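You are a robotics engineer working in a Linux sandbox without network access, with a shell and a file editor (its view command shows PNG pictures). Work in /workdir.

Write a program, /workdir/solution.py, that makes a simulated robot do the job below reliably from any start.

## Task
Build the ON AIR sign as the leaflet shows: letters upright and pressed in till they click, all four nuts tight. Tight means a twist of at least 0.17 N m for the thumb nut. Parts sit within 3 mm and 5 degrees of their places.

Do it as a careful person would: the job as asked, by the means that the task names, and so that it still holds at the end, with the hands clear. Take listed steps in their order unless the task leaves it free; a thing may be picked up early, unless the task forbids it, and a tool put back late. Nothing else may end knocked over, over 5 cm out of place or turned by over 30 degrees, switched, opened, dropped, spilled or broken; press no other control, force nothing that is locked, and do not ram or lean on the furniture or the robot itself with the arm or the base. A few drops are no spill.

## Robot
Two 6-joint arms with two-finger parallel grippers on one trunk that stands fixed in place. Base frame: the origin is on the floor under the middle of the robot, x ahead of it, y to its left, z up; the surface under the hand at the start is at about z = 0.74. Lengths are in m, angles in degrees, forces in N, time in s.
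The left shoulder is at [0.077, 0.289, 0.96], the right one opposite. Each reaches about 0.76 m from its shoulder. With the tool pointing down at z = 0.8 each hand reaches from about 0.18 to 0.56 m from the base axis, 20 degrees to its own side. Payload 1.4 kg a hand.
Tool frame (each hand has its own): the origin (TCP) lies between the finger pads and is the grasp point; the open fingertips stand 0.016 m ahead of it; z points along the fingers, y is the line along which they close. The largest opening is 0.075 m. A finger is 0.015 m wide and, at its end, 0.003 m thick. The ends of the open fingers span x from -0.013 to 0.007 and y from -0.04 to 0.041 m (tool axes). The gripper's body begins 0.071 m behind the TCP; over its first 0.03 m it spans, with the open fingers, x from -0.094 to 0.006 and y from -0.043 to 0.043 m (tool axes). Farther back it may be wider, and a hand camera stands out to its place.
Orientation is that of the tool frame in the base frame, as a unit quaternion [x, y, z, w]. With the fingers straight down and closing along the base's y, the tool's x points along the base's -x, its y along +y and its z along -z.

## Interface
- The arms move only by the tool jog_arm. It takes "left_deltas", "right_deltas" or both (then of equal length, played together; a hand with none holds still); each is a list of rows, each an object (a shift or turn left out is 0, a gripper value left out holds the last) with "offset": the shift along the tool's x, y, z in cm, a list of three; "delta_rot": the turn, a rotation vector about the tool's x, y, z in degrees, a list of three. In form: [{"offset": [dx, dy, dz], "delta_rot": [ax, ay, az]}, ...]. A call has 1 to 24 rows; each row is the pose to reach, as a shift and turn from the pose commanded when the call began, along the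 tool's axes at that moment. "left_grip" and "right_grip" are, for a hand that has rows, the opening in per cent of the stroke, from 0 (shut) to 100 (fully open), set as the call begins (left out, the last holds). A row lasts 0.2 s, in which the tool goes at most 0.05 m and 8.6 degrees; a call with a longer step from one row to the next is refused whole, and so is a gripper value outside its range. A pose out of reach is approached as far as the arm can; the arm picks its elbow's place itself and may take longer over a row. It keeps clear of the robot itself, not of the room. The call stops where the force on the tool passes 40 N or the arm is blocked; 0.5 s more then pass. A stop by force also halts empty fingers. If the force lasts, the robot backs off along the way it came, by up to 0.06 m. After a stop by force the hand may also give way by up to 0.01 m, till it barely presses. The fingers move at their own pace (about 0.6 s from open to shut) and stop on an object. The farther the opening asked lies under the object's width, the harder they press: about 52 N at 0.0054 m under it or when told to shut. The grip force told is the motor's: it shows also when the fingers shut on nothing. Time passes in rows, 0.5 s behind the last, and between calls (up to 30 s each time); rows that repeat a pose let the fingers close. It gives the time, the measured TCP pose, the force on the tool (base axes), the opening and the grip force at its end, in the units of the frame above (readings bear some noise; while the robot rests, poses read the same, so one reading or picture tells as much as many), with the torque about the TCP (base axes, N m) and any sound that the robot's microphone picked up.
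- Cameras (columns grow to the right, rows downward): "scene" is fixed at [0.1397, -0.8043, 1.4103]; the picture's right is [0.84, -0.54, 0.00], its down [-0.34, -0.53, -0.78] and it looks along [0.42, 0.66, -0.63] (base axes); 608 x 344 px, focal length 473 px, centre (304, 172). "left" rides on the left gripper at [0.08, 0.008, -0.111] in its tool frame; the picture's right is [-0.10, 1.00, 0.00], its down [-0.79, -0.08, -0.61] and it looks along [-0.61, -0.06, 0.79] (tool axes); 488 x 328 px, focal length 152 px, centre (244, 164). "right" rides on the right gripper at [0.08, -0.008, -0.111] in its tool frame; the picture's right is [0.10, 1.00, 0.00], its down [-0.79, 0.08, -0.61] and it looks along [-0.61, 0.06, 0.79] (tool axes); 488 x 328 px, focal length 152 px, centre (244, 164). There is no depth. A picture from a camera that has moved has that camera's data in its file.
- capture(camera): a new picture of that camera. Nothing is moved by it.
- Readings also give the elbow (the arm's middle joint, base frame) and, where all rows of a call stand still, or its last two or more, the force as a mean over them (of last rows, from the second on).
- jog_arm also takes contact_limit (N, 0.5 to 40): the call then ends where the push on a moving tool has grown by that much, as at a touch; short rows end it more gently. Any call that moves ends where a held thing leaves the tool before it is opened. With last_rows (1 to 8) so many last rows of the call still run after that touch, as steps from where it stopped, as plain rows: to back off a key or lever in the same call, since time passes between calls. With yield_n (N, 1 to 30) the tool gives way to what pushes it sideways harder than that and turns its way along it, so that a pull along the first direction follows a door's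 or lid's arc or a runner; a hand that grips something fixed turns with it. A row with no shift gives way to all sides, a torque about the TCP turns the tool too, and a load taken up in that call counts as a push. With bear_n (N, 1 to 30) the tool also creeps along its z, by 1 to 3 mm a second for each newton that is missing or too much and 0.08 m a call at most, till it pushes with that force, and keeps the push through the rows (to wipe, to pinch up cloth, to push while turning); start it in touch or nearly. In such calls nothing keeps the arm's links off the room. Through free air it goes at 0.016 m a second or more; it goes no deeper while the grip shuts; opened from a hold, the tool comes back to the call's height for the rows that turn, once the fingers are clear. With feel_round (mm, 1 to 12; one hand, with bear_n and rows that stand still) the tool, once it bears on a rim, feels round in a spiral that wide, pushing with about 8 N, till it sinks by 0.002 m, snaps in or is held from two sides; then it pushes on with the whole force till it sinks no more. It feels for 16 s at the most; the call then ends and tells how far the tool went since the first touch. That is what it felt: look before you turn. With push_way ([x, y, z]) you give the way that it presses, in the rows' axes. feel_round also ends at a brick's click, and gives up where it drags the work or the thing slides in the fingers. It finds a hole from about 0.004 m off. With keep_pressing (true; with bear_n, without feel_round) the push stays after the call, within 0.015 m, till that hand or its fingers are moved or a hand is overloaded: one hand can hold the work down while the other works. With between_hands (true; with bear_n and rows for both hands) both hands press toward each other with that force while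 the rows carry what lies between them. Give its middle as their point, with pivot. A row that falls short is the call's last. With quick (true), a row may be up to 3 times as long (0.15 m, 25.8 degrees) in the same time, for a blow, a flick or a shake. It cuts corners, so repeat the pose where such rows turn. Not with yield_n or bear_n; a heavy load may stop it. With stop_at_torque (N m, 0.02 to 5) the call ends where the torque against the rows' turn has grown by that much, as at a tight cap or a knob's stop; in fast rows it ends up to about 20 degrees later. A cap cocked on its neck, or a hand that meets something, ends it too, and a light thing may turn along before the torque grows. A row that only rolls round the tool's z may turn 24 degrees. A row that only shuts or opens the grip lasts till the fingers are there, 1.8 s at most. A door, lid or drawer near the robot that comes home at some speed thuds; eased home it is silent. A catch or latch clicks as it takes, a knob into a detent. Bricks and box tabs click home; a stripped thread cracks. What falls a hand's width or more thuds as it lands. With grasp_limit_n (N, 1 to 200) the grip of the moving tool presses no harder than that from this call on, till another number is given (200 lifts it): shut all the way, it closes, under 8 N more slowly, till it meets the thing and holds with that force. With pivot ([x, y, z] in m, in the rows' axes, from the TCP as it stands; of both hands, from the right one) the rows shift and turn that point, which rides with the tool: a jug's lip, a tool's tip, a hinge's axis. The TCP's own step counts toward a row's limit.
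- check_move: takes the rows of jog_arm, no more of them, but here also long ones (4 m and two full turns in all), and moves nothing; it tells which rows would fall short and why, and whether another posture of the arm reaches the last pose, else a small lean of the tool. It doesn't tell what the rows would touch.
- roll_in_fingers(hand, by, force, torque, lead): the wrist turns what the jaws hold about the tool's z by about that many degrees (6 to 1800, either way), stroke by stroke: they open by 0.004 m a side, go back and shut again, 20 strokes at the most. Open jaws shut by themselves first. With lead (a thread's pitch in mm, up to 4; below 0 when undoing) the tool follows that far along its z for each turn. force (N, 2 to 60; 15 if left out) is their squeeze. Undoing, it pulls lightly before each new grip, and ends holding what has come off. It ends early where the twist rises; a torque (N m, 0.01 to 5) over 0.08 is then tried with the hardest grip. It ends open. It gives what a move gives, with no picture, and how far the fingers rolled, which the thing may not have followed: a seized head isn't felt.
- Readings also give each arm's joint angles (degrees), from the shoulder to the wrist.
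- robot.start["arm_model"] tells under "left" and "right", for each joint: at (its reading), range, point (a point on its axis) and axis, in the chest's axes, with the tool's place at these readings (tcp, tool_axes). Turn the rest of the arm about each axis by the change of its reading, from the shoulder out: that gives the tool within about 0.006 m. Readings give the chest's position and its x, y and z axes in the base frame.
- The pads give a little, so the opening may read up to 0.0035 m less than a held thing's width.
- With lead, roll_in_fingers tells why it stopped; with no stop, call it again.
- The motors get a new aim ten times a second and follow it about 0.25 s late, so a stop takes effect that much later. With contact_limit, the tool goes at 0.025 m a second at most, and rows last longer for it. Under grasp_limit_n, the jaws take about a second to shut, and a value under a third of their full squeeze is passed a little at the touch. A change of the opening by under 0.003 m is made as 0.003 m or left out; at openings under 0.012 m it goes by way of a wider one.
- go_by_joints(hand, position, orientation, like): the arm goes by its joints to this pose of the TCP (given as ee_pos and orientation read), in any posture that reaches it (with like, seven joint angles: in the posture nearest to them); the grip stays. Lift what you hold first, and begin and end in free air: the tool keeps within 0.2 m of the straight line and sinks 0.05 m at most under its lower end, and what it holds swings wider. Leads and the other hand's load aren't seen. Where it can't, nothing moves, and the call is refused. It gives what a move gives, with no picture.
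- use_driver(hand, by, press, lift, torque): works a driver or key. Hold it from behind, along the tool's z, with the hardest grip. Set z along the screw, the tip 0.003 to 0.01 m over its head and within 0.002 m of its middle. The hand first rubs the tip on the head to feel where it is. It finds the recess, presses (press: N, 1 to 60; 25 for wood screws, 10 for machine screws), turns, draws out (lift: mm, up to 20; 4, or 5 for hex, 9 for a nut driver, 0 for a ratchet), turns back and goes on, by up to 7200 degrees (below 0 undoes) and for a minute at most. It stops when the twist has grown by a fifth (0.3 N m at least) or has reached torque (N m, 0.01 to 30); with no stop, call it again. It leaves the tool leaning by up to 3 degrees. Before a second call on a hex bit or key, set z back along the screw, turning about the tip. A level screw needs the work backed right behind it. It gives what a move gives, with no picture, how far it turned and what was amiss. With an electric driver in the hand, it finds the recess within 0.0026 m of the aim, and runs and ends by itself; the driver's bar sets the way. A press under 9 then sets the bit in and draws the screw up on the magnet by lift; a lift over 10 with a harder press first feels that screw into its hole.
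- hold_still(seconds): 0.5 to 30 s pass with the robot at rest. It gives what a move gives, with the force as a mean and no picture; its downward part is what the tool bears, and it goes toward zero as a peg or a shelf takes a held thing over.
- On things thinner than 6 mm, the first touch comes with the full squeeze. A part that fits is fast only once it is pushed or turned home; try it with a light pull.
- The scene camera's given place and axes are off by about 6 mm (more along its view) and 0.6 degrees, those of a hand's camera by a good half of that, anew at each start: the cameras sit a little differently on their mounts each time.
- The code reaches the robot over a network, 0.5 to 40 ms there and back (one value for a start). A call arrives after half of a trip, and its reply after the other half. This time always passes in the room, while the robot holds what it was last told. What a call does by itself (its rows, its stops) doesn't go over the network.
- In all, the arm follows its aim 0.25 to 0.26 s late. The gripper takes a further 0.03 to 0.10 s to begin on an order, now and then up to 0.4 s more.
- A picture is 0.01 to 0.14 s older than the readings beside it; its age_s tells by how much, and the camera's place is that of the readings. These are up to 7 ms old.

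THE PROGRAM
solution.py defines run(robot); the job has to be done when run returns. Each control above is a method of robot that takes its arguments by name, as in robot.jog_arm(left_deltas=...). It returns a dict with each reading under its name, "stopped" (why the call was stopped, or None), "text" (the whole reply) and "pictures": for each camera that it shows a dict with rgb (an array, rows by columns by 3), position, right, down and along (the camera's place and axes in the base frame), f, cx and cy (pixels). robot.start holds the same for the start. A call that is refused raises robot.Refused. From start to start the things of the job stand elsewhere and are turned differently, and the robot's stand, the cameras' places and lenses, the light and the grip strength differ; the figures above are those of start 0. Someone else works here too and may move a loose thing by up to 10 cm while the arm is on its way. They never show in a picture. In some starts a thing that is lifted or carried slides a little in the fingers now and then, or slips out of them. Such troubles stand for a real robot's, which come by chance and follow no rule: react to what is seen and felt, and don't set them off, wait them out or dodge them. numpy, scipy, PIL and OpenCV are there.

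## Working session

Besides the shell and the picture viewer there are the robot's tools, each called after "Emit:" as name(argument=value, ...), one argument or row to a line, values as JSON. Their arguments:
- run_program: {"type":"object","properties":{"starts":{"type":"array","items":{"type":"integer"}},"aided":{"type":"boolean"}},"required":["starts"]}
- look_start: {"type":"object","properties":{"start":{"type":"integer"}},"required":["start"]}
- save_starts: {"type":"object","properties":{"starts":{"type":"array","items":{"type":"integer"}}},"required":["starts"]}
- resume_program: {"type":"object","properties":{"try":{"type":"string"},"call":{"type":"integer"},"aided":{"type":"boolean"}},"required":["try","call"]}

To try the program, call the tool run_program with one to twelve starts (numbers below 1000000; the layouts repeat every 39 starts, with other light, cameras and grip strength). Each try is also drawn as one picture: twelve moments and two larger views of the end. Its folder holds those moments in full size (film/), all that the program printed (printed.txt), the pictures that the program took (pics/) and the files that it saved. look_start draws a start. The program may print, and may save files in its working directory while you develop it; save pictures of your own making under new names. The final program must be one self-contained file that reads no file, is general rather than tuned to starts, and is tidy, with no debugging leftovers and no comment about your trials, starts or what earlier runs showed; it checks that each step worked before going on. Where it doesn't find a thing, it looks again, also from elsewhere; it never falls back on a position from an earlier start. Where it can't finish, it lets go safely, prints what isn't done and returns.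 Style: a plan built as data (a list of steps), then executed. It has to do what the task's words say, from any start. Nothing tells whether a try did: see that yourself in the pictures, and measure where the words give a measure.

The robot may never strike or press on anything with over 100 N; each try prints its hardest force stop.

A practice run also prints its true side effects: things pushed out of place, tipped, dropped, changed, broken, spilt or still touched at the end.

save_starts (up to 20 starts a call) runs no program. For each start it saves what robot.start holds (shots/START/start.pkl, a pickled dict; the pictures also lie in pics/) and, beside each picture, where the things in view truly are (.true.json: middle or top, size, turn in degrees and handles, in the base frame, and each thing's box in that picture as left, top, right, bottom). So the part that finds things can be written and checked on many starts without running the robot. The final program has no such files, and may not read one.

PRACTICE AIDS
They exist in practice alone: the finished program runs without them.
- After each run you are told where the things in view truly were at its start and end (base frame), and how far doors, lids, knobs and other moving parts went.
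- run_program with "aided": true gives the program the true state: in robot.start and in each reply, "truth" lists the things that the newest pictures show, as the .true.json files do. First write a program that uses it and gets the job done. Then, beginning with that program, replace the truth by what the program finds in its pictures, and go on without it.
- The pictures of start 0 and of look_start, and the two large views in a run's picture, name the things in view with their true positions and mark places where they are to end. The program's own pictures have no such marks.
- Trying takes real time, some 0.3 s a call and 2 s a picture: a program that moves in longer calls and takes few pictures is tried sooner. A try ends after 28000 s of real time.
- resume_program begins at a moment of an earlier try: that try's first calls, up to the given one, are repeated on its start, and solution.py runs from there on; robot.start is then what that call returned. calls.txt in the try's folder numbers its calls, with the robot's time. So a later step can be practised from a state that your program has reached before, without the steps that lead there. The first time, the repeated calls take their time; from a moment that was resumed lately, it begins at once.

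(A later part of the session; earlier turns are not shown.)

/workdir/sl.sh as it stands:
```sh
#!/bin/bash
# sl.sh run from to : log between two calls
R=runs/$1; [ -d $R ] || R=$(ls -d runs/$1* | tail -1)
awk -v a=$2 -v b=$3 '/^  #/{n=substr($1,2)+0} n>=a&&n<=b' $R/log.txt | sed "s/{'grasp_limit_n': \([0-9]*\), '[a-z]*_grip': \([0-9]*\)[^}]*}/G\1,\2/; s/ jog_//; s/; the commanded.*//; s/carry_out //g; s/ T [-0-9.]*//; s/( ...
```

```bash
cd /workdir; cat src/c_arm.py
```

```text
# ---------------------------------------------------------------------------------------------
# An arm: its true pose, and moves that allow for the friction in its joints
# ---------------------------------------------------------------------------------------------

# How an arm differs from its readings: the joints' offsets, their give per N m of the arm's own weight,
# the slack in the base joint, and the misplacement of the arm's foot and of the tool.
OFFSET, GIVE, SLACK, FOOT, TOOL = slice(0, 6), slice(6, 12), 12, slice(13, 19), slice(19, 25)
FAULT_MEAN = np.r_[np.zeros(6), 0, 0.08, 0.05, 0.7, 1.7, 0, 0.1, 0.01, 0, -0.004, 0, -1.0, 0, np.zeros(6)]
FAULT_SIGMA = np.r_[1, 1, 1, 2.5, 1.5, 2.5, 1e-3, 0.06, 0.06, 0.4, 0.7, 1e-3, 0.06,
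                    0.008, 0.008, 0.008, 0.7, 1.0, 0.1, 4e-4, 4e-4, 4e-4, 0.2, 0.2, 0.2]
LAG = np.array([0.11, 0.7, 0.45, 0.38, 0.18, 0.22])
STIFFNESS = np.radians([80.0, 80, 80, 10, 10, 10])
MOST_GIVE = 9.3
TOUCH_FORCE, FRICTION_FORCE = 2.2, 7.0
GIVE_PER_NEWTON = 0.00011
AIM_SCATTER = 0.00085
ROW_SHIFT, ROW_TURN, ROWS = 0.044, 7.5, 24
OVERREACH = 3
SMALL_PART = circle(0.015, 0.01, 4)


class Setback(Exception):
    """Something went wrong that a fresh try may mend."""


class Arm:
    def __init__(self, robot, name):
        self.robot, self.name, self.side = robot, name, SIDES[name]
        self.fault = FAULT_MEAN.copy()
        self.mount = camera_mount(self.side)
        self.lead = np.zeros(6)
        self.slack = 0.0
        self.load = None
        self.heard_click = False
        self.note(robot.start)

    def hear(self, reply):
        self.heard_click |= any(sound in reply.get("text", "").partition("heard:")[2] for sound in ("snap", "click"))
        return reply

    def note(self, reply):
        """Takes in the readings of a reply."""
        reading = frame(Rotation.from_quat(reply[self.name + "_orientation"]).as_matrix(), reply[self.name + "_ee_pos"])
        joints = backward(self.side, reading)
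        self.joints = joints if np.isfinite(joints).all() else np.delete(reply[self.name + "_joint angles"], 2)
        self.opening = reply[self.name + "_gripper_width"]
        self.clamping = reply[self.name + "_grip_force"] > 3 and self.opening > 0.001
        self.force = np.array(reply.get(self.name + "_mean force", reply[self.name + "_wrist_force"]))
        self.twist = reply[self.name + "_ft_torque"][Z]
        self.reply = self.hear(reply)
        return reply

    def true_pose(self, joints, fault=None, slack=None):
        """Where the tool is when the joints read so."""
        fault = self.fault if fault is None else fault
        bent = joints + fault[OFFSET] + fault[GIVE] * gravity_load(self.side, joints)
        bent[..., 0] -= fault[SLACK] * (self.slack if slack is None else slack)
        foot = shift(*foot_of(self.side))
        return foot @ small_motion(fault[FOOT]) @ inverse(foot) @ forward(self.side, bent)[0] @ small_motion(fault[TOOL])

    @property
    def tool(self):
        return self.true_pose(self.joints)

    def joints_for(self, tool, slack=0.0):
        """The readings at which the tool truly has a pose (or each of several)."""
        foot = shift(*foot_of(self.side))
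        ideal = foot @ inverse(foot @ small_motion(self.fault[FOOT])) @ tool @ inverse(small_motion(self.fault[TOOL]))
        bent = backward(self.side, ideal)
        joints = bent - self.fault[OFFSET]
        for _ in range(2):
            joints = bent - self.fault[OFFSET] - self.fault[GIVE] * gravity_load(self.side, joints)
        joints[..., 0] += self.fault[SLACK] * slack
        return joints

    def jacobian(self):
        """The tool's shift and turn (base axes, radians) per radian of each joint."""
        poses = forward(self.side, self.joints + np.vstack([np.zeros(6), 0.01 * np.eye(6)]))[0]
        turns = Rotation.from_matrix(poses[1:, :3, :3] @ poses[0, :3, :3].T).as_rotvec()
        return np.c_[place_of(poses[1:]) - place_of(poses[0]), turns].T / np.radians(0.01)

    def send(self, aims, opening=None, pace=1.0, rest=1, **options):
        """Moves the joints' aims through these values; tells whether they were all reached."""
        aim, rows = self.joints + self.lead, []
        if not len(aims) or not np.isfinite(aims).all():
            raise Setback("a place is out of reach")
        for target in aims:
            start = rows[-1] if rows else aim
            probe = forward(self.side, np.linspace(start, target, 9))[0]
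            steps = as_step(inverse(probe[:-1]) @ probe[1:])
            count = 8 * max(norm(steps[:, :3]).max() / ROW_SHIFT, norm(steps[:, 3:]).max() / ROW_TURN) / pace
            rows += list(np.linspace(start, target, int(count) + 2)[1:])
        rows += [rows[-1]] * rest
        if opening is not None:
            options[self.name + "_grip"] = float(np.clip(100 * opening / STROKE, 0, 100))
        for first in range(0, len(rows), ROWS):
            batch = np.array(rows[first:first + ROWS])
            steps = as_step(inverse(forward(self.side, aim)[0]) @ forward(self.side, batch)[0])
            options[self.name + "_deltas"] = [{"offset": list(100 * s[:3]), "delta_rot": list(s[3:])} for s in steps]
            reply = self.note(self.robot.jog_arm(**options))
            if reply["stopped"] or "out of reach" in reply["text"]:
                self.lead = np.zeros(6)
                return False
            aim = batch[-1]
        self.lead = aim - self.joints
        return True

    def follow(self, path, trust=1.0, **options):
        """Moves the joints through these readings, each aim leading by what its joint will lag. `trust` is the
        share of the remaining error that is put down to bias, and so is allowed for from now on."""
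        last, lead, aims = self.joints, self.lead, []
        for joints in np.clip(path, JOINT_LOW + 1, JOINT_HIGH - 1):
            moves = np.abs(joints - last) > 0.012
            lead = np.where(moves, np.sign(joints - last) * LAG, lead)
            self.slack = np.clip(self.slack + (joints[0] - last[0]) / 0.1, -1, 1) if moves[0] else self.slack
            aims += [last + lead] * bool(not aims and moves.any()) + [np.where(moves, joints, last) + lead]
            last = np.where(moves, joints, last)
        done = self.send(aims, **options)
        self.slack = np.clip(self.slack + (self.joints[0] - last[0]) / 0.1, -1, 1)
        weight = COVER_WEIGHT if self.load and self.load.kind == "cover" else 0
        if done and abs(self.force[2] + weight) < TOUCH_FORCE and norm(self.force[:2]) < FRICTION_FORCE:
            self.lead += trust * (lead.clip(-LAG, LAG) - self.lead)
        return done

    def line(self, goal, start=None, spacing=0.012):
        """The readings along the straight way to a tool pose."""
        start = self.tool if start is None else start
        step = as_step(inverse(start) @ goal)
        return self.joints_for(between(start, goal, 1 + int(max(norm(step[:3]) / spacing, norm(step[3:]) / 6))), self.slack)

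    def glide(self, goal, **options):
        path = self.line(goal)
        if joint_room(path).min() < -OVERREACH:
            raise Setback("a place is out of reach")
        return self.follow(path, **options)

    def way_up(self, joints, level):
        """The postures from one straight up to a level, drawn in toward the arm's foot as far as its reach demands."""
        tool = self.true_pose(joints)
        inward = (foot_of(self.side) - place_of(tool))[:2]
        for pull in np.arange(0, 0.2, 0.01) if tool[2, 3] < level else ():
            path = self.line(shift(*(pull * inward / norm(inward)), level - tool[2, 3]) @ tool, tool)
            if strain(path[-1]) < np.inf and joint_room(path).min() > 0:
                return np.vstack([joints, path])
        return joints[None]

    def rise(self, height):
        if height > 0:
            self.follow(self.way_up(self.joints, self.tool[2, 3] + height))

    def miss(self, goal, points=SMALL_PART):
        """How far these points on the tool lie from where a goal has them: sideways, and up or down."""
        errors = carry(self.tool, points) - carry(goal, points)
        return np.array([norm(errors[:, :2]).max(), abs(errors[:, 2].mean())])

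    def grip(self, opening, force=200):
        """Opens or shuts the fingers where they are."""
        self.send([self.joints + self.lead], opening, rest=0, grasp_limit_n=force)

    def holds_load(self):
        return max(0.001, self.load.width - 0.006) < self.opening < self.load.width + 0.003

    def give_under(self, force, point):
        """How far beyond the joints their aims must lie for the tool to push so at a point."""
        wrench = np.r_[force, np.cross(point - place_of(self.tool), force)]
        return self.jacobian().T @ wrench / STIFFNESS

    def picture(self):
        picture = self.hear(self.robot.capture(camera=self.name))["pictures"][self.name]
        return View(picture, self.tool @ self.mount, self.tool, self.opening, self.joints, self.slack)

    def aim_view(self, view):
        """Gives a view of this arm the pose that the calibration now tells."""
        view.tool = self.true_pose(view.joints, slack=view.slack)
        view.camera = view.tool @ self.mount
        return view

    def learn_mount(self, views):
        """Finds the camera's true place on the hand from the fingers in its pictures."""
        covariance = spread(0.003, 0.3)
        for view in views + views[:1]:
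            fit = fit_fingers(self.aim_view(view), covariance + spread(3e-4, 0.01))
            if fit.agreed.min() >= 8:
                self.mount = inverse(fit.pose) @ view.camera
                covariance = inverse(inverse(covariance) + fit.information)


class Descent:
    """A way down to a tool pose. It rocks the tool slightly about some of its points, so that shoulder,
    elbow and wrist all keep moving: a joint that barely moves sticks, and spoils the landing."""
    HOP = 0.014
    ROCKS = np.linspace(-2.5, 2.5, 21)

    def __init__(self, arm, goal, points=SMALL_PART):
        self.arm, self.goal, self.points, self.doubt = arm, goal, points, 6.0
        joints = arm.joints_for(goal)
        self.heading = turn(Z, -arm.side * joints[0])
        slopes = np.array([arm.joints_for(shift(*step) @ goal) - joints for step in -1e-4 * np.eye(3)]) / 1e-4
        top, hop, bottom = (arm.joints_for(self.pose(height, self.ROCKS)) for height in (0.021, self.HOP, -0.013))
        margins = (np.abs(hop - joints)[:, 1:4] / (AIM_SCATTER * norm(slopes.T)[1:4])).min(axis=1)
        merits = np.where(np.minimum(joint_room(top), joint_room(bottom)) > 1, margins.clip(max=5), -9)
        self.rock = self.ROCKS[np.argmax(merits - 0.5 * np.abs(self.ROCKS) - np.minimum(strain(hop), 9))]

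    def pose(self, height, rock):
        pivot = shift(*carry(self.goal, self.points).mean(axis=0)) @ self.heading
        return shift(z=height) @ pivot @ turn(Y, rock * height / self.HOP) @ inverse(pivot) @ self.goal

    def go(self, height, trust=0.0, **options):
        joints = self.arm.joints_for(self.pose(height, self.rock), self.arm.slack)
        if joint_room(joints) < -OVERREACH or not self.arm.follow([joints], trust, **options):
            raise Setback("the arm was stopped on its way down")

    @property
    def borne(self):
        return self.arm.force[2] > TOUCH_FORCE

    @property
    def height(self):
        """How far above the goal the tool is, allowing for its give under a push."""
        rise = carry(self.arm.tool, self.points) - carry(self.goal, self.points)
        return rise[:, 2].mean() + GIVE_PER_NEWTON * self.arm.force[2]

    def alight(self, tolerance, height=0.0):
        """Hops down to a height until it is met, sideways and vertically; tells whether it was."""
        for attempt in range(8):
            trust = self.doubt / (self.doubt + 1)
            self.doubt = trust + 0.08
            self.go(height + self.HOP)
            self.go(height, trust, pace=0.15, rest=2)
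            if (self.arm.miss(self.pose(height, self.rock), self.points) < np.array(tolerance) * (1 + 0.15 * attempt)).all():
                return True
            if self.borne and self.height > height + 0.004:
                break
        return False

    def lean(self):
        """Pushes straight down a little: a far-stretched arm is too soft to feel a touch otherwise."""
        push = self.arm.give_under(np.array([0, 0, -TOUCH_FORCE]), carry(self.arm.tool, self.points).mean(axis=0))
        self.arm.send([self.arm.joints + self.arm.lead + push], pace=0.15, rest=2)

    def sink(self, heights, enough):
        """Goes down through some heights until something bears the tool or it is low enough; returns its height."""
        for height in heights:
            self.go(height, pace=0.08, rest=2)
            if not self.borne and self.height > max(height + 0.003, enough):
                self.lean()
            if self.borne or self.height < enough:
                break
        return self.height

    def touch(self, tolerance, enough=-1.0):
        """Goes down until something bears the tool or a height is passed; returns the height reached."""
        if self.alight((tolerance, 0.004), 0.006) or not self.borne:
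            if self.sink((-0.005, -0.009, -0.013), enough) >= enough and not self.borne:
                raise Setback("nothing was felt where something should be")
        return self.height


class Calibration:
    """A Kalman filter over both arms' faults and the case's x, y and yaw, fed with views of the case."""
    JITTER = spread(3e-4, 0.07)

    def __init__(self, arms):
        self.arms = arms
        self.state = np.r_[np.tile(FAULT_MEAN, len(arms)), np.zeros(3)]
        self.covariance = np.diag(np.r_[np.tile(FAULT_SIGMA, len(arms)), 1, 1, 100] ** 2)
        self.probes = np.r_[np.tile(FAULT_SIGMA, len(arms)), 1e-3, 1e-3, 0.1] * 0.01

    @staticmethod
    def case_at(state):
        return shift(*state[-3:-1], TABLE) @ turn(Z, state[-1])

    @property
    def case(self):
        return self.case_at(self.state)

    def fault_of(self, arm, state):
        return state[:-3].reshape(len(self.arms), -1)[self.arms.index(arm)]

    def loosen_case(self, distance, degrees, pose=None):
        """Allows for the case having been moved, to about a pose if one is given."""
        self.covariance[-3:, -3:] += np.diag([distance, distance, degrees]) ** 2
        if pose is not None:
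            self.state[-3:] = *place_of(pose)[:2], yaw_of(pose)

    def predict(self, arm, view, state):
        """The case in the tool's frame, its slopes by the state, and its scatter from the arm's jitter."""
        def seen(at):
            return inverse(arm.true_pose(view.joints, self.fault_of(arm, at), view.slack)) @ self.case_at(at)

        case = seen(state)
        slopes = as_step(inverse(case) @ np.array([seen(state + probe) for probe in np.diag(self.probes)])).T / self.probes
        lever = as_step(inverse(case) @ np.array([small_motion(step) for step in 1e-4 * np.eye(6)]) @ case).T / 1e-4
        return case, slopes, lever @ self.JITTER @ lever.T

    def doubt(self, arm, view):
        """The covariance of the case's pose in a view."""
        _, slopes, jitter = self.predict(arm, view, self.state)
        return slopes @ self.covariance @ slopes.T + jitter

    def surprise(self, arm, view, fit):
        """By how many standard deviations a fit is off: if the case has stayed put, and if it has slid."""
        error = as_step(inverse(self.case) @ fit.pose)
        scatter = self.doubt(arm, view) + 2 * inverse(fit.information + 1e-3 * np.eye(6))
        return [np.sqrt(error @ np.linalg.solve(scatter + slide, error)) for slide in (0, spread((0.1, 0.1, 0), (0, 0, 30)))]

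    def update(self, arm, view, fit):
        """Learns from the case as fitted in a view, and brings the view's pose up to date."""
        measured, state = inverse(view.tool) @ fit.pose, self.state
        for _ in range(3):
            case, slopes, jitter = self.predict(arm, view, state)
            scatter = slopes @ self.covariance @ slopes.T + jitter + 2 * inverse(fit.information + 1e-3 * np.eye(6))
            gain = self.covariance @ slopes.T @ inverse(scatter)
            state = self.state + gain @ (as_step(inverse(case) @ measured) + slopes @ (state - self.state))
        self.state, self.covariance = state, self.covariance - gain @ scatter @ gain.T
        for each in self.arms:
            each.fault = self.fault_of(each, state)
        return arm.aim_view(view).tool @ measured
```

```bash
cd /workdir; ls runs/075_start91 runs/075_start91/film; cat pic.py; cat rp.py; ./sl.sh 075_start91 0 99999 2>&1 | tail -70 | cut -c1-220
```

```text
runs/075_start91:
calls.txt
ck
film
film.png
log.txt
pics
printed.txt
solution.py

runs/075_start91/film:
00_2124s.png
01_2124s.png
02_2124s.png
03_2124s.png
04_2124s.png
05_2124s.png
06_2212s.png
07_2212s.png
08_2212s.png
09_2212s.png
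10_2212s.png
11_2212s.png
"""pic.py run k1 k2 ... -> v/a.png"""
import sys,glob,mont
run=sys.argv[1];fs=[x for x in sorted(glob.glob(f'/workdir/runs/{run}/pics/*.png'),key=lambda x:int(x.split('/')[-1].split('_')[0])) if '/000_' not in x]
fs=fs[-len(glob.glob(f'/workdir/runs/{run}/ck/[0-9]*.pkl')):]
ks=[int(k) for k in sys.argv[2:] if ',' not in k];crop=[tuple(map(int,k.split(','))) for k in sys.argv[2:] if ',' in k]
mont.mont([fs[k-1 if k>0 else k] for k in ks],'/workdir/v/a.png',2 if len(ks)<=4 else 3,(1.3 if len(ks)<=4 else 1) if not crop else 440/(crop[0][2]-crop[0][0]),crop[0] if crop else None)
"""replay: h,arm,view=look(run,k)"""
import pickle,glob,core,dbg,numpy as np,cv2
from core import *
from PIL import Image
class U(pickle.Unpickler):
    def persistent_load(s,n): return getattr(core,n)
def state(run,tag):
    h=U(open(f'/workdir/runs/{run}/ck/{tag}.pkl','rb')).load()[1];b=h.bench.__dict__
    if 'slid' not in b: b.update(slid=np.zeros(3),moved=np.zeros(3),decoys=collections.defaultdict(list),missing=collections.defaultdict(list),surveyed=True)
    return h
def look(run,k):
    h=state(run,k);f=[x for x in sorted(glob.glob(f'/workdir/runs/{run}/pics/*.png'),key=lambda x:int(x.split('/')[-1].split('_')[0])) if '/000_' not in x][k-1-len(glob.glob(f'/workdir/runs/{run}/ck/[0-9]*.pkl'))]
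    arm=h.arms[h.cam=='right'];p=dict(h.meta,rgb=np.array(Image.open(f).convert('RGB')))
    v=View(p,arm.tool@arm.mount,arm.tool,arm.opening,arm.joints,arm.slack);v.raw=p["rgb"]
    return h,arm,v
def mm(T):
    s=as_step(T);return np.r_[1000*s[:3],s[3:]]
RELAY_WAY ('nut', array([ 0.73, -0.05]), inf) 
DRAG_WAY ('nut', array([ 0.73, -0.05]), np.float64(15.0), 'right', 'tilt 50', array([-27.18, 101.42])) 
 #1185 2127.7 r n=1 G200,0 [ 556.5 -268.3 834. ] F [-0.47, -0.26, -0.68] w 0.0 
 #1186 2133.1 r n=24 [726. -83.5 842.3] F [-1.0, -1.0, 0.2] w 0.0 
 #1187 2134.4 r n=4 [727.1 -82.5 797.4] F [2.2, 0.6, 0.3] w 0.0 
(pic 1) LOOK 
 #1189 2136.0 r n=3 [722.3 -81.6 775.1] F [-0.5, 0.2, 0.8] w 0.0 
 #1190 2137.9 r n=7 [724.4 -78.5 759.8] F [-5.28, -1.65, 1.2] w 0.0 
ALIGHT (True, array([1.95, 0.63])) 
 #1191 2139.8 r n=7 [722.5 -78.3 750.8] F [-1.03, -0.32, 0.7] w 0.0 
 #1192 2141.4 r n=5 [722.4 -78.1 746.3] F [-4.2, -1.27, 1.35] w 0.0 
 #1193 2142.9 r n=5 [724.9 -77.4 745.7] F [-4.62, -1.22, 1.91] w 0.0 
 #1194 2144.8 r n=7 [724.6 -77.9 744.6] F [-4.33, -1.32, 5.22] w 0.0 
SINK ((-0.005, -0.009, -0.013), np.float64(-8.3), np.float64(5.22)) 
TOUCH right None h -8.3 toolxy [0.01 1.39] yaw 0.1 rock -1.5 elbow 39 
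 #1195 2149.9 r n=23 [703.2 16.2 753.8] F [0.6, 0.3, 0.5] w 0.0 
 #1196 2150.9 r n=2 [703.1 15.3 754. ] F [-0.4, -1.1, 0.9] w 0.0 
 #1197 2152.6 r n=6 [698.5 11.2 782.8] F [1.1, 0.4, -0.6] w 0.0 
(pic 2) LOOK 
RELAY_WAY ('nut', array([0.72, 0.05]), inf) 
DRAG_WAY ('nut', array([0.72, 0.05]), np.float64(33.3), 'left', 'tilt 45', array([-15.63, -88.63])) 
DRAG_WAY ('nut', array([0.72, 0.05]), np.float64(33.3), 'left', 'tilt 45', array([-15.63, -88.63])) 
MAKE_ROOM False slid [0. 0. 0.] moved [0. 0. 0.] stand [ 649.78 -104.12 740. 0. 0. 90.82] TRUE cover ([0.52, -0.107, 0.783], -91.0, 180, [0.781, 0.786]) case ([0.521, -0.106, 0.768], -91.0) [([0.614, 
 #1199 2160.6 r n=20 [ 259.9 -419.9 925.4] F [1.43, -0.2, 0.5] w 0.0 
 #1200 2161.8 l n=1 G200,0 [276.2 414.6 928.1] F [-0.05, 0.16, -0.08] w 0.0 
 #1201 2165.9 l n=18 [704.7 48.1 810.8] F [-4.17, 1.09, 0.85] w 0.0 
(pic 3) LOOK 
 #1203 2167.4 l n=3 [698.5 50.8 784.5] F [2.0, -1.3, -0.5] w 0.0 
 #1204 2169.0 l n=5 [698.2 51.2 769.6] F [-3.94, 1.3, 1.07] w 0.0 
 #1205 2170.1 l n=3 [697.1 51.4 777.2] F [2.8, -1.7, -1.5] w 0.0 
 #1206 2172.0 l n=7 [701. 49.5 776.6] F [-4.08, 1.61, 1.16] w 0.0 
ALIGHT (True, array([1.06, 3.49])) 
 #1207 2174.2 l n=8 [701.3 50.2 761.1] F [-4.07, 1.65, 1.26] w 0.0 
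 #1208 2175.5 l n=4 [701.7 49.7 759.5] F [-3.36, 1.39, 1.52] w 0.0 
 #1209 2177.0 l n=5 [702.9 49.5 759.2] F [-4.51, 1.55, 2.24] w 0.0 
SINK ((-0.005, -0.009, -0.013), np.float64(-7.9), np.float64(2.24)) 
TOUCH left None h -7.9 toolxy [-1.16 -1.5 ] yaw -0.1 rock -1.2 elbow 47 
 #1210 2181.7 l n=20 [688.3 -42.1 770.5] F [-2.8, 2.0, 1.9] w 0.0 
 #1211 2182.7 l n=2 [690.8 -40.8 769.8] F [2.3, -0.9, -0.3] w 0.0 
 #1212 2184.4 l n=6 [689.9 -40.9 807.3] F [-0.2, 0.2, -0.7] w 0.0 
(pic 4) LOOK 
RELAY_WAY ('nut', array([ 0.7 , -0.04]), inf) 
DRAG_WAY ('nut', array([ 0.7 , -0.04]), np.float64(36.9), 'right', 'tilt 40', array([ 0., 60.])) 
DRAG_WAY ('nut', array([ 0.7 , -0.04]), np.float64(36.9), 'right', 'tilt 40', array([ 0., 60.])) 
MAKE_ROOM False slid [0. 0. 0.] moved [0. 0. 0.] stand [ 649.78 -104.12 740. 0. 0. 90.82] TRUE cover ([0.52, -0.107, 0.783], -91.0, 180, [0.781, 0.786]) case ([0.521, -0.106, 0.768], -91.0) [([0.614, 
 #1214 2191.7 l n=20 [278.2 418.9 925.9] F [0.79, 0.28, -0.15] w 0.0 
 #1215 2196.1 r n=19 [683.6 -66.9 797.3] F [-3.92, -1.31, 0.33] w 0.0 
(pic 5) LOOK 
 #1217 2198.3 r n=3 [682.3 -71.4 772.4] F [-0.6, -0.2, 0.5] w 0.0 
 #1218 2199.8 r n=5 [682.8 -72.3 759.9] F [-2.47, -0.54, 0.8] w 0.0 
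ALIGHT (True, array([1.99, 2.02])) 
 #1219 2201.6 r n=6 [685.1 -71.1 752.3] F [-3.25, -1.04, 0.74] w 0.0 
 #1220 2203.1 r n=5 [685.8 -70.4 749.4] F [-2.65, -1.12, 0.72] w 0.0 
 #1221 2204.6 r n=5 [686.5 -69.2 748.7] F [-1.23, -0.67, 1.25] w 0.0 
 #1222 2206.3 r n=6 [686.5 -70.4 747.9] F [-4.18, -1.15, 3.99] w 0.0 
SINK ((-0.005, -0.009, -0.013), np.float64(-8.0), np.float64(3.99)) 
TOUCH right None h -8.0 toolxy [-0.97 2.54] yaw -0.2 rock -1.5 elbow 46 
 #1223 2209.3 r n=12 [686. -32.3 744.1] F [1.9, 0.6, -0.6] w 0.0 
 #1224 2210.2 r n=2 [694.7 -31.5 759.6] F [-0.9, -0.3, 1.5] w 0.0 
 #1225 2212.1 r n=7 [682.6 -42. 783.8] F [-2.5, -0.5, -1.1] w 0.0 
(pic 6) LOOK 
RELAY_WAY ('nut', array([ 0.7, -0. ]), inf) 
DRAG_WAY ('nut', array([ 0.7, -0. ])) 
DRAG_WAY ('nut', array([ 0.7, -0. ])) 
MAKE_ROOM False slid [0. 0. 0.] moved [0. 0. 0.] stand [ 649.78 -104.12 740. 0. 0. 90.82] TRUE cover ([0.52, -0.107, 0.783], -91.0, 180, [0.781, 0.786]) case ([0.521, -0.106, 0.768], -91.0) [([0.614, 
SETBACK no nut can be reached < _run_code <module> run fetch bring_near
```

View /workdir/runs/075_start91/film/11_2212s.png

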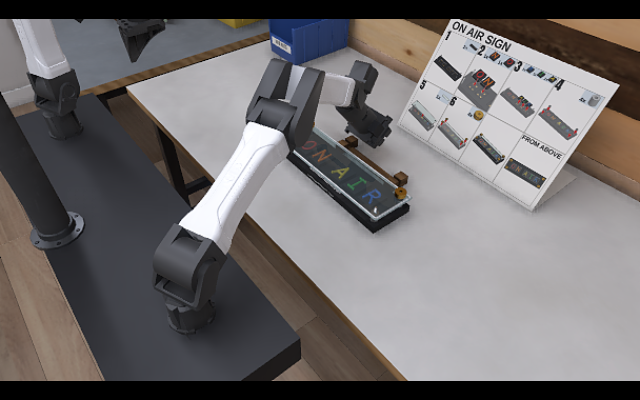

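```bash
cd /workdir; sed -n 1,285p src/a_geometry.py | grep -n "STAND\|COVER\|def \|^class" | head -90; grep -n "def \|^class" src/b_vision.py src/b_vision2.py
```

```text
24:def turn(axis, degrees):
35:def shift(x=0.0, y=0.0, z=0.0):
41:def frame(rotation, position):
47:def small_motion(step):
52:def as_step(pose):
58:def inverse(pose):
62:def carry(pose, points):
68:def place_of(pose):
72:def yaw_of(pose):
76:def lean_of(pose):
81:def wrapped(degrees, period=360.0):
85:def norm(vectors):
89:def flat_gap(a, b):
94:def between(a, b, count):
100:def box_corners(low, high):
104:def circle(radius, z, count=24):
109:def along(line, spacing):
156:class Ring:
165:    def drums(self):
169:    def lowest(self, pose):
176:COVER_THICKNESS = 0.005
177:COVER_WEIGHT = 2.3
178:COVER = box_corners((-0.180, -0.054, -COVER_THICKNESS / 2), (0.180, 0.054, COVER_THICKNESS / 2))
179:PANE = box_corners((-0.1755, -0.0495, COVER_THICKNESS / 2), (0.1755, 0.0495, COVER_THICKNESS / 2))[::2]
180:BORDER = [box_corners((*low, COVER[0, 2]), (*high, COVER[-1, 2])) * (sign, sign, 1) for sign in (-1, 1)
182:COVER_IN_STAND = shift(z=0.062) @ turn(X, -90)
183:COVER_SEAT = CASE_TOP + RINGS["sleeve"].height
185:STAND = box_corners((-0.102, -0.028, 0), (0.102, 0.028, 0.024))
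186:STAND_BAR = box_corners((-0.078, -0.012, 0), (0.078, 0.012, 0.008))
187:STAND_PIECES = [STAND_BAR] + [box_corners((x - 0.012, -0.028, 0), (x + 0.012, 0.028, 0.024)) for x in (-0.09, 0.09)]
203:def foot_of(side):
207:def forward(side, joints):
218:def backward(side, tool):
237:def joint_room(joints):
243:def strain(joints):
250:def gravity_load(side, joints):
267:def camera_mount(side):
283:def on_finger(points, sign, opening):
src/b_vision.py:7:class View:
src/b_vision.py:10:    def __init__(self, picture, camera, tool, opening, joints=None, slack=0.0):
src/b_vision.py:22:    def table_colour(self, raw):
src/b_vision.py:31:    def project(self, points):
src/b_vision.py:37:    def on_plane(self, pixel, z):
src/b_vision.py:41:    def window(self, points):
src/b_vision.py:48:    def sees(self, pixels, hidden, border=2):
src/b_vision.py:53:    def sharpness(self, point):
src/b_vision.py:58:    def blot(self, mask, corners, border=2):
src/b_vision.py:69:    def hiding(self, shapes):
src/b_vision.py:77:    def sample(image, pixels):
src/b_vision.py:83:    def colour(self, rgb):
src/b_vision.py:88:    def tint(self):
src/b_vision.py:95:class Marks:
src/b_vision.py:108:def facing_along(sight):
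src/b_vision.py:113:def outline(view, pose, corners, image, hidden, spacing, **options):
src/b_vision.py:121:def letter_marks(view, letter, hidden, offset=(0, 0, 0), contrast=0.15):
src/b_vision.py:132:def measure(view, pose, marks, reach):
src/b_vision.py:150:    def slope(offset):
src/b_vision.py:171:class Fit:
src/b_vision.py:179:    def share(self, groups=slice(None)):
src/b_vision.py:183:def spread(shift_sigma, turn_sigma):
src/b_vision.py:188:def fit_pose(view, marks_at, start, covariance, reaches=(4, 2, 1.5)):
src/b_vision.py:199:        def errors(at):
src/b_vision.py:214:def fit_fingers(view, covariance):
src/b_vision.py:224:def fit_tile(view, letter, start, covariance, hidden, blurs=(1.5, 0.7, 0, 0, 0)):
src/b_vision.py:233:    def gaps_at(at):
src/b_vision.py:237:    def drawn(gaps, blur):
src/b_vision.py:259:class Painting:
src/b_vision.py:271:def fit_ring(view, kind, start, sigma, hidden, margin=0.005):
src/b_vision.py:281:    def within(radius, distance):
src/b_vision.py:284:    def layers_at(at):
src/b_vision.py:292:    def shaded(layers, spots, sectors):
src/b_vision.py:295:    def best_colours(layers, rgb):
src/b_vision.py:317:def is_ring(kind, painting, expected=False):
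src/b_vision.py:332:def ring_on_stud(kind, stud, view, case):
src/b_vision.py:346:def fit_case(view, start, covariance, letters, others, reaches, covered=False):
src/b_vision.py:354:    def marks_at(pose, reach):
src/b_vision.py:366:class Plan:
src/b_vision.py:369:    def __init__(self, view, z, cell, low=(0.12, -0.72), high=(0.88, 0.72)):
src/b_vision.py:376:    def draw(self, image):
src/b_vision.py:379:    def pose(self, index, yaw=0.0):
src/b_vision.py:384:def stencil(reach, cell, yaw=0.0):
src/b_vision.py:392:def mean_under(image, mask):
src/b_vision.py:397:def find_case(view, doubt, letters=""):
src/b_vision.py:416:def hue_of(rgb):
src/b_vision.py:421:def saturation_of(rgb):
src/b_vision.py:425:def peaks(score, least, spacing, most):
src/b_vision.py:432:def letter_stencil(letter, cell, yaw):
src/b_vision.py:439:def find_tiles(view, letters, hidden, astray=False):
src/b_vision.py:465:def find_rings(view, kind, hidden, expected=()):
src/b_vision.py:492:def fit_cover(view, corners, start, covariance, others, reaches, darkest=0.0):
src/b_vision.py:500:def find_stand(views):
src/b_vision.py:516:def find_leaflet(views, nearest):
src/b_vision.py:519:    def board(x, yaw):
src/b_vision.py:522:    def drawn(pose, heights):
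src/b_vision.py:527:    def agreement(place):
src/b_vision2.py:7:class Patch:
src/b_vision2.py:12:    def __init__(self, view, point, blur):
src/b_vision2.py:23:    def project(self, points):
src/b_vision2.py:27:    def depth(self, points):
src/b_vision2.py:31:    def layers(self, ring, pose):
src/b_vision2.py:48:    def explain(self, layers, values):
src/b_vision2.py:52:    def unexplained(self, layers):
src/b_vision2.py:56:def fit_tumbled(patches, ring, start, sigma):
src/b_vision2.py:59:    def pose_at(step):
src/b_vision2.py:62:    def layers_at(patch, step):
src/b_vision2.py:83:def see_tumbled(views, kind, point, level_at, likely_axis=(0, 0, 0)):
src/b_vision2.py:91:    def rested(middle):
src/b_vision2.py:108:def stray_spots(looks, kind, level_at):
src/b_vision2.py:113:    def mean_map(height, measure):
src/b_vision2.py:121:    def brassy(rgb):
src/b_vision2.py:124:    def steely(rgb):
src/b_vision2.py:129:    def pale(rgb):
```

```bash
cd /workdir; sed -n 195,285p src/a_geometry.py; sed -n 362,415p src/b_vision.py; sed -n 488,537p src/b_vision.py; cat ed.py
```

```text
SIDES = {"left": 1.0, "right": -1.0}
UPPER_ARM, FOREARM, WRIST, HAND = (0, 0, 0.264), (0.245, 0, 0.06), (0, 0, -0.074), (-0.044, 0, -0.1663)
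JOINT_LOW = np.array([-100.0, -88, 19, -88, 2, -118])
JOINT_HIGH = np.array([100.0, 118, 175, 88, 178, 118])
DOWN = turn(Y, 180)
STROKE = 0.075


def foot_of(side):
    return np.array([0.06, 0.3 * side, 0.96])


def forward(side, joints):
    """The tool pose, and the places of shoulder, elbow, wrist pitch and wrist yaw."""
    q = np.moveaxis(np.asarray(joints, float), -1, 0)
    shoulder = shift(*foot_of(side)) @ turn(Z, -side * q[0]) @ shift(0.02)
    elbow = shoulder @ turn(Y, q[1]) @ shift(*UPPER_ARM)
    pitch = elbow @ turn(Y, q[2] - 90) @ shift(*FOREARM)
    yaw = pitch @ turn(Y, q[3] - 90) @ shift(*WRIST)
    tool = yaw @ turn(X, side * (q[4] - 90)) @ turn(Z, side * q[5]) @ shift(*HAND) @ DOWN
    return tool, np.stack([place_of(link) for link in (shoulder, elbow, pitch, yaw)], axis=-2)


def backward(side, tool):
    """The joint angles for a tool pose (or several); NaN where it is out of reach."""
    wrist = tool @ DOWN @ inverse(shift(*HAND))
    x, y, z = np.moveaxis(place_of(wrist) - foot_of(side), -1, 0)
    heading = np.degrees(np.arctan2(y, x))
    local = turn(Z, -heading) @ wrist
    yaw = np.arcsin(np.clip(-local[..., 1, 2], -1, 1))
    pitch = np.arctan2(local[..., 0, 2], local[..., 2, 2])
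    roll = np.arctan2(local[..., 1, 0], local[..., 1, 1])
    out, up = np.hypot(x, y) - 0.02 - WRIST[2] * np.sin(pitch), z - WRIST[2] * np.cos(pitch)
    upper, fore = norm(UPPER_ARM), norm(FOREARM)
    cosine = (out ** 2 + up ** 2 - upper ** 2 - fore ** 2) / (2 * upper * fore)
    bend = np.arccos(np.where(np.abs(cosine) < 1, cosine, np.nan))
    shoulder = np.degrees(np.arctan2(out, up) - np.arctan2(fore * np.sin(bend), upper + fore * cosine))
    elbow = np.degrees(bend + np.arctan2(FOREARM[2], FOREARM[0]))
    return np.stack([-side * heading, shoulder, elbow, np.degrees(pitch) - shoulder - elbow + 180,
                     90 + side * np.degrees(yaw), side * np.degrees(roll)], axis=-1)


def joint_room(joints):
    """Degrees left to the nearest joint limit; negative where a pose cannot be reached."""
    room = np.minimum(joints - JOINT_LOW, JOINT_HIGH - joints).min(axis=-1)
    return np.nan_to_num(room, nan=-99.0)


def strain(joints):
    """How awkward postures are; infinite where they cannot be taken."""
    room = joint_room(joints)
    cost = np.clip(10 - room, 0, 10) * 0.3 + np.clip(50 - joints[..., 2], 0, 50) ** 2 * 0.008 + np.abs(joints[..., 5]) / 200
    return np.where(room > 2, cost, np.inf)


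def gravity_load(side, joints):
    """The torque of the arm's own weight on each joint, roughly."""
    tool, links = forward(side, joints)
    shoulder, elbow, pitch, yaw = np.moveaxis(links, -2, 0)
    middles = [(shoulder + elbow) / 2, (elbow + pitch) / 2, (pitch + yaw) / 2, yaw + 0.06 * tool[..., :3, 2]]
    weights = [11.8, 9.8, 3.9, 8.8]
    heading = turn(Z, -side * np.asarray(joints)[..., 0])
    outward, across = heading[..., :3, 0], heading[..., :3, 1]
    load = np.zeros(np.shape(joints))
    for joint, pivot in enumerate((shoulder, elbow, pitch)):
        lever = sum(w * (middle - pivot) for w, middle in zip(weights[joint:], middles[joint:]))
        load[..., joint + 1] = (lever * outward).sum(-1)
    yaw_axis = np.cross(across, (pitch - yaw) / norm(WRIST))
    load[..., 4] = side * (np.cross(middles[3] - yaw, (0, 0, -weights[3])) * yaw_axis).sum(-1)
    return load


def camera_mount(side):
    """Where the hand camera is meant to sit in the tool frame."""
    right, down, ahead = (-0.0973 * side, 0.9953, 0), (-0.787, -0.0768 * side, -0.6122), (-0.6094, -0.0598 * side, 0.7906)
    return frame(Rotation.from_matrix(np.array([right, down, ahead]).T).as_matrix(), (0.0803, 0.0079 * side, -0.1106))


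# A finger's outline in the tool frame, with y counted outward from its gripping face.
FINGER_FRONT = np.array([(5.9, 3.5, 10), (6.2, 4.7, 2), (5.2, 7.4, -9), (6.5, 8.9, -17), (6.0, 14.5, -29),
                         (6.0, 20.8, -44)]) / 1000
FINGER_BACK = np.array([(-6.3, 0.2, 14), (-11.7, 0.2, 8), (-18.4, 0.2, 0), (-29.4, 1.0, -12),
                        (-39.8, 1.7, -23.5)]) / 1000
FINGER = np.array([(-8, 0, 17), (5, 0, 17), (-8, 3, 17), (5, 3, 17), (6, 22, -43), (6, 26, -71), (6, 0, -71),
                   (-94, 0, -71), (-94, 26, -71)]) / 1000
GRIPPER_BODY = box_corners((-0.094, -0.043, -0.101), (0.007, 0.043, -0.060))


def on_finger(points, sign, opening):
    """Points of a finger's outline in the tool frame, for the finger on one side."""
    return (points + (0, opening / 2, 0)) * (1, sign, 1)

    return fit_pose(view, marks_at, start, covariance, reaches)


class Plan:
    """A view redrawn from above, at a height or at those that a function gives; rows run along x and columns along y."""

    def __init__(self, view, z, cell, low=(0.12, -0.72), high=(0.88, 0.72)):
        self.view, self.cell, self.low = view, cell, np.array(low)
        x, y = np.meshgrid(*(np.arange(a, b, cell, np.float32) for a, b in zip(low, high)), indexing="ij")
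        self.points = np.dstack([x, y, z(np.dstack([x, y])) if callable(z) else np.full_like(x, z)])
        self.pixels = view.project(self.points).astype(np.float32)
        self.seen = view.sees(self.pixels, view.gripper)

    def draw(self, image):
        return cv2.remap(image, self.pixels, None, cv2.INTER_LINEAR, borderMode=cv2.BORDER_REPLICATE)

    def pose(self, index, yaw=0.0):
        """The pose on the table under a cell."""
        return shift(*(self.low + self.cell * np.array(index)), TABLE) @ turn(Z, yaw)


def stencil(reach, cell, yaw=0.0):
    """The cells of a square round a thing's middle, as x and y in the thing's turned frame."""
    steps = np.arange(-round(reach / cell), round(reach / cell) + 1) * cell
    x, y = np.meshgrid(steps, steps, indexing="ij")
    c, s = np.cos(np.radians(yaw)), np.sin(np.radians(yaw))
    return c * x + s * y, c * y - s * x


def mean_under(image, mask):
    """The mean of an image under a mask, for every place of the mask."""
    return cv2.filter2D(image, -1, (mask / mask.sum()).astype(np.float32), borderType=cv2.BORDER_CONSTANT)


def find_case(view, doubt, letters=""):
    """Searches a picture for the case, a dark oblong with bright table round it. `doubt` is how far
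    the camera's pose may be off, as a share of its worst."""
    plan = Plan(view, TABLE + CASE_TOP / 2, 0.006)
    dark = (np.clip((0.55 - plan.draw(view.grey)) / 0.15, -1, 1) * plan.seen).astype(np.float32)
    guesses = []
    for yaw, scale in itertools.product(range(0, 180, 5), (1 - 0.12 * doubt, 1, 1 + 0.12 * doubt)):
        x, y = stencil(0.24, plan.cell, yaw)
        outside = np.maximum(np.abs(x) - CASE[-1, 0] * scale, np.abs(y) - CASE[-1, 1] * scale)
        score = mean_under(dark, outside < 0) - mean_under(dark, (outside > 0.006) & (outside < 0.03))
        index = np.unravel_index(score.argmax(), score.shape)
        guesses.append((score.max(), plan.pose(index, yaw)))
    pose = max(guesses, key=lambda guess: guess[0])[1]
    covariance = spread((0.02, 0.02, 0.001 + 0.03 * doubt), (0.3 + 4 * doubt, 0.3 + 4 * doubt, 5))
    fits = [fit_case(view, pose @ turn(Z, flip), covariance, letters, [], (12, 8, 5, 3, 2, 1.5)) for flip in (0, 180)]
    worse, better = sorted(fits, key=lambda fit: fit.agreed[1:].sum())
    return better if better.agreed[1:].sum() >= max(14, worse.agreed[1:].sum() + 6) and better.share() > 0.6 else None


                found.append((kind, painting.pose))
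    return found


def fit_cover(view, corners, start, covariance, others, reaches, darkest=0.0):
    """Fits the cover by its outline against the table, or by its pane against its white border. Shades below
    `darkest` count as one, so that the edges of things behind the pane do not show."""
    shade, hidden = -view.rgb[..., 0].clip(darkest), view.hiding(others)
    return fit_pose(view, lambda pose, reach: [outline(view, pose, corners, shade, hidden, 0.008, contrast=0.07)],
                    start, covariance, reaches)


def find_stand(views):
    """The pose of the stand, from where the views agree on an upright sheet of the cover's tint."""
    layers = []
    for height in (0.025, 0.05, 0.075, 0.1, 0.135):
        plans = [Plan(view, TABLE + height, 0.005) for view in views]
        votes = sum(np.clip(plan.draw(plan.view.tint()) / 0.4, 0, 1) * plan.seen for plan in plans)
        layers.append((votes / (sum(plan.seen for plan in plans) + 0.5)).astype(np.float32))
    sheet, guesses = np.mean(layers[:-1], axis=0) + np.min(layers[:-1], axis=0) - layers[-1], []
    for yaw in range(0, 180, 3):
        x, y = np.abs(stencil(0.22, plans[0].cell, yaw))
        score = mean_under(sheet, (y < 0.004) & (x < 0.18)) - 0.4 * mean_under(sheet, (y < 0.004) & (np.abs(x - 0.2) < 0.02))
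        guesses.append((score.max(), plans[0].pose(np.unravel_index(score.argmax(), score.shape), yaw)))
    score, pose = max(guesses, key=lambda guess: guess[0])
    return pose if score > 0.35 else None


def find_leaflet(views, nearest):
    """The pose of the leaflet's leaning board, from where the views agree on its print and show it white.
    Its foot is taken to lie beyond `nearest`."""
    def board(x, yaw):
        return shift(x, 0, TABLE) @ turn(Z, yaw) @ turn(Y, LEAFLET_LEAN)

    def drawn(pose, heights):
        for view in views:
            pixels = view.project(carry(pose, np.stack(np.broadcast_arrays(0, across, heights[:, None]), axis=-1))).astype(np.float32)
            yield cv2.remap(view.rgb, pixels, None, cv2.INTER_LINEAR).min(axis=2), view.sees(pixels, view.gripper)

    def agreement(place):
        layers, seen = (np.array(part) for part in zip(*drawn(board(*place), np.arange(0, 0.16, 0.004))))
        details = seen * np.clip([cv2.GaussianBlur(layer, (0, 0), 1.2) - cv2.GaussianBlur(layer, (0, 0), 4) for layer in layers], -0.1, 0.1)
        return ((details.sum(axis=0) ** 2 - (details ** 2).sum(axis=0)) / np.maximum(seen.sum(axis=0), 1)).mean()

    across = np.arange(-0.6, 0.6, 0.004)
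    x, yaw = max(itertools.product(np.arange(nearest, 0.9, 0.012), (-7, 0, 7)), key=agreement)
    pose = board(*max(itertools.product(x + np.arange(-0.016, 0.017, 0.004), yaw + np.arange(-6, 7, 2)), key=agreement))
    layers, seen = (np.array(part) for part in zip(*drawn(pose, np.arange(0.05, 0.28, 0.004))))
    white = (np.clip(layers - 0.45, -0.15, 0.15) * seen).sum(axis=(0, 1)) / np.maximum(seen.sum(axis=(0, 1)), 1)
    return pose @ shift(y=across[ndimage.uniform_filter1d(white, round(np.ptp(LEAFLET[:, 1]) / 0.004)).argmax()])
def sub(f,a,b,n=1):
    f='/workdir/src/'+f if '/' not in f else f
    s=open(f).read();assert a in s,(f,a);assert n==0 or s.count(a)==1,(f,a,s.count(a));open(f,'w').write(s.replace(a,b))
```

```bash
cd /workdir; python3 pic.py 075_start91 1 3 4 6; sed -n 1,93p src/b_vision.py; sed -n 414,424p src/b_vision.py; sed -n 106,142p src/b_vision2.py; grep -o "stand[^)]*)" runs/075_start91/log.txt | tail -3
```

```text
# ---------------------------------------------------------------------------------------------
# Pictures, and fitting the outline of a known thing to them
# ---------------------------------------------------------------------------------------------

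class View:
    """A hand camera's picture, white-balanced on the table, and the pose it was taken from."""

    def __init__(self, picture, camera, tool, opening, joints=None, slack=0.0):
        self.camera, self.tool, self.opening, self.joints, self.slack = camera, tool, opening, joints, slack
        self.focus = picture["f"]
        self.centre = np.array([picture["cx"], picture["cy"]]) - 0.5
        raw = np.asarray(picture["rgb"], np.float32)
        self.height, self.width = raw.shape[:2]
        self.gripper = np.zeros(raw.shape[:2], np.uint8)
        for shape in [on_finger(FINGER, sign, opening) for sign in (-1, 1)] + [GRIPPER_BODY]:
            self.blot(self.gripper, carry(tool, shape))
        self.rgb = raw / self.table_colour(raw)
        self.grey = self.rgb.mean(axis=2)

    def table_colour(self, raw):
        grid = np.mgrid[0.2:0.72:0.01, -0.6:0.6:0.01, TABLE:TABLE + 0.001].reshape(3, -1).T
        pixels = self.project(grid)
        pixels = pixels[self.sees(pixels, self.gripper)]
        colours = self.sample(raw, pixels) if len(pixels) > 30 else raw[::4, ::4].reshape(-1, 3)
        low, high = np.percentile(colours.min(axis=1), (60, 90))
        bright = (colours.min(axis=1) >= low) & (colours.min(axis=1) <= high)
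        return np.maximum(np.median(colours[bright], axis=0), 40).astype(np.float32)

    def project(self, points):
        local = (np.asarray(points) - place_of(self.camera)) @ self.camera[:3, :3]
        depth = local[..., 2:]
        pixels = np.clip(local[..., :2] / np.maximum(depth, 1e-4) * self.focus, -1e4, 1e4) + self.centre
        return np.where(depth > 0.01, pixels, -1e4)

    def on_plane(self, pixel, z):
        ray = self.camera[:3, :3] @ np.append((pixel - self.centre) / self.focus, 1)
        return place_of(self.camera) + ray * (z - self.camera[2, 3]) / ray[2]

    def window(self, points):
        """The pixels of a box round some points, and their lines of sight."""
        outer = self.project(points).clip(-50, (self.width + 50, self.height + 50))
        pixels = np.stack(np.meshgrid(*(np.arange(int(a) - 1, int(b) + 3) for a, b in zip(outer.min(axis=0), outer.max(axis=0)))), axis=-1)
        rays = np.dstack([(pixels - self.centre) / self.focus, np.ones(pixels.shape[:2])]) @ self.camera[:3, :3].T
        return pixels, rays / norm(rays)[..., None]

    def sees(self, pixels, hidden, border=2):
        column, row = np.moveaxis(np.rint(pixels).astype(int), -1, 0)
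        inside = (column >= border) & (column < self.width - border) & (row >= border) & (row < self.height - border)
        return inside & (hidden[row.clip(0, self.height - 1), column.clip(0, self.width - 1)] == 0)

    def sharpness(self, point):
        """Pixels per millimetre on a level surface at a point, in the worse direction."""
        pixels = self.project(point + np.array([(0, 0, 0), (1e-3, 0, 0), (0, 1e-3, 0)]))
        return np.linalg.svd(pixels[1:] - pixels[0], compute_uv=False)[1]

    def blot(self, mask, corners, border=2):
        """Marks a convex thing in a mask."""
        pixels = self.project(corners)
        if pixels.min() < -5e3:
            pixels = self.project(np.linspace(corners[:, None], corners, 24).reshape(-1, 3))
            pixels = pixels[pixels.min(axis=1) > -5e3]
        if len(pixels):
            hull = cv2.convexHull(np.rint(pixels).astype(np.int32))
            cv2.fillConvexPoly(mask, hull, 1)
            cv2.polylines(mask, [hull], True, 1, 2 * border + 1)

    def hiding(self, shapes):
        """The mask of what the gripper and these convex things hide."""
        mask = self.gripper.copy()
        for corners in shapes:
            self.blot(mask, corners)
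        return mask

    @staticmethod
    def sample(image, pixels):
        flat = pixels.reshape(-1, 2).astype(np.float32)
        rows = np.resize(flat, (len(flat) // 1024 + 1, 1024, 2))
        values = cv2.remap(image, rows, None, cv2.INTER_CUBIC, borderMode=cv2.BORDER_REPLICATE)
        return values.reshape((-1,) + image.shape[2:])[:len(flat)].reshape(pixels.shape[:-1] + image.shape[2:])

    def colour(self, rgb):
        """How strongly each pixel shows a colour; greys give zero."""
        direction = np.array(rgb, np.float32) - np.mean(rgb, dtype=np.float32)
        return self.rgb @ (direction / (direction @ direction))

    def tint(self):
        """The pale blue-green cast that the cover gives to what lies behind it."""
        red, green, blue = np.moveaxis(self.rgb, -1, 0)
        return (green - red) / (green + red + 0.2) * 10 * (np.abs(blue - green) < 0.1)




def hue_of(rgb):
    red, green, blue = np.moveaxis(np.asarray(rgb), -1, 0)
    return np.degrees(np.arctan2(np.sqrt(3) * (green - blue), 2 * red - green - blue))


def saturation_of(rgb):
    return np.ptp(rgb) / max(np.max(rgb), 0.05)




def stray_spots(looks, kind, level_at):
    """The places that look like a ring of a kind, each with how much it does. Each look is a view and the mask
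    of the known things in it; `level_at` tells the height of what a ring would rest on."""
    low, high = (TABLE_EDGE, -0.68), (0.8, 0.68)

    def mean_map(height, measure):
        votes, weights = 0, 1e-9
        for view, hidden in looks:
            plan = Plan(view, lambda spots: level_at(spots) + height, 0.002, low, high)
            weight = view.sees(plan.pixels, hidden) * (view.camera[2, 3] - plan.points[..., 2]) ** 2 / norm(plan.points - place_of(view.camera)) ** 4
            votes, weights = votes + weight * measure(plan.draw(view.rgb)), weights + weight
        return (votes / weights).astype(np.float32), weights

    def brassy(rgb):
        return (np.abs(hue_of(rgb) - 43) < 16) & (np.ptp(rgb, axis=2) > np.minimum(0.45 * rgb.max(axis=2), 0.25).clip(0.12))

    def steely(rgb):
        light = rgb.max(axis=2)
        usual = cv2.medianBlur((100 * light).clip(0, 255).astype(np.uint8), 21) / 100
        return (np.abs(light - usual) / 0.15).clip(max=1) * (np.ptp(rgb, axis=2) < 0.3 * light) * (light > 0.28)

    def pale(rgb):
        return (2 * rgb.min(axis=2) - rgb.max(axis=2)).clip(0)

    alike, radius = mean_map(0.01, brassy if kind == "nut" else steely)[0], np.hypot(*stencil(0.026, 0.002))
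    around = np.sort([mean_under(alike, (np.abs(radius - 0.021) < 0.005) & (stencil(0.026, 0.002, yaw)[0] > 0.9 * radius))
                      for yaw in range(0, 360, 30)], axis=0)
    score = cv2.GaussianBlur(mean_under(alike, radius < 0.009) - around[-4:].mean(axis=0), (0, 0), 1)
    if kind == "sleeve":
        tops, weights = mean_map(RINGS[kind].height, pale)
        bored = cv2.erode(tops, (np.abs(radius - 0.0062) < 0.001).astype(np.uint8)) - tops
        score = np.maximum(score, 0.8 * np.tanh(bored / 0.15) * (weights > 3))
    found = peaks(score, 0.15, 8, 60)
    spots = np.array(low) + 0.002 * found
    return list(zip(np.c_[spots, level_at(spots) + 0.01], score[tuple(found.T)]))
stand [ 649.78 -104.12  740.      0.      0.     90.82] TRUE cover ([0.52, -0.107, 0.783], -91.0, 180, [0.781, 0.786])
stand [ 649.78 -104.12  740.      0.      0.     90.82] TRUE cover ([0.52, -0.107, 0.783], -91.0, 180, [0.781, 0.786])
stand [ 649.78 -104.12  740.      0.      0.     90.82] TRUE cover ([0.52, -0.107, 0.783], -91.0, 180, [0.781, 0.786])
```

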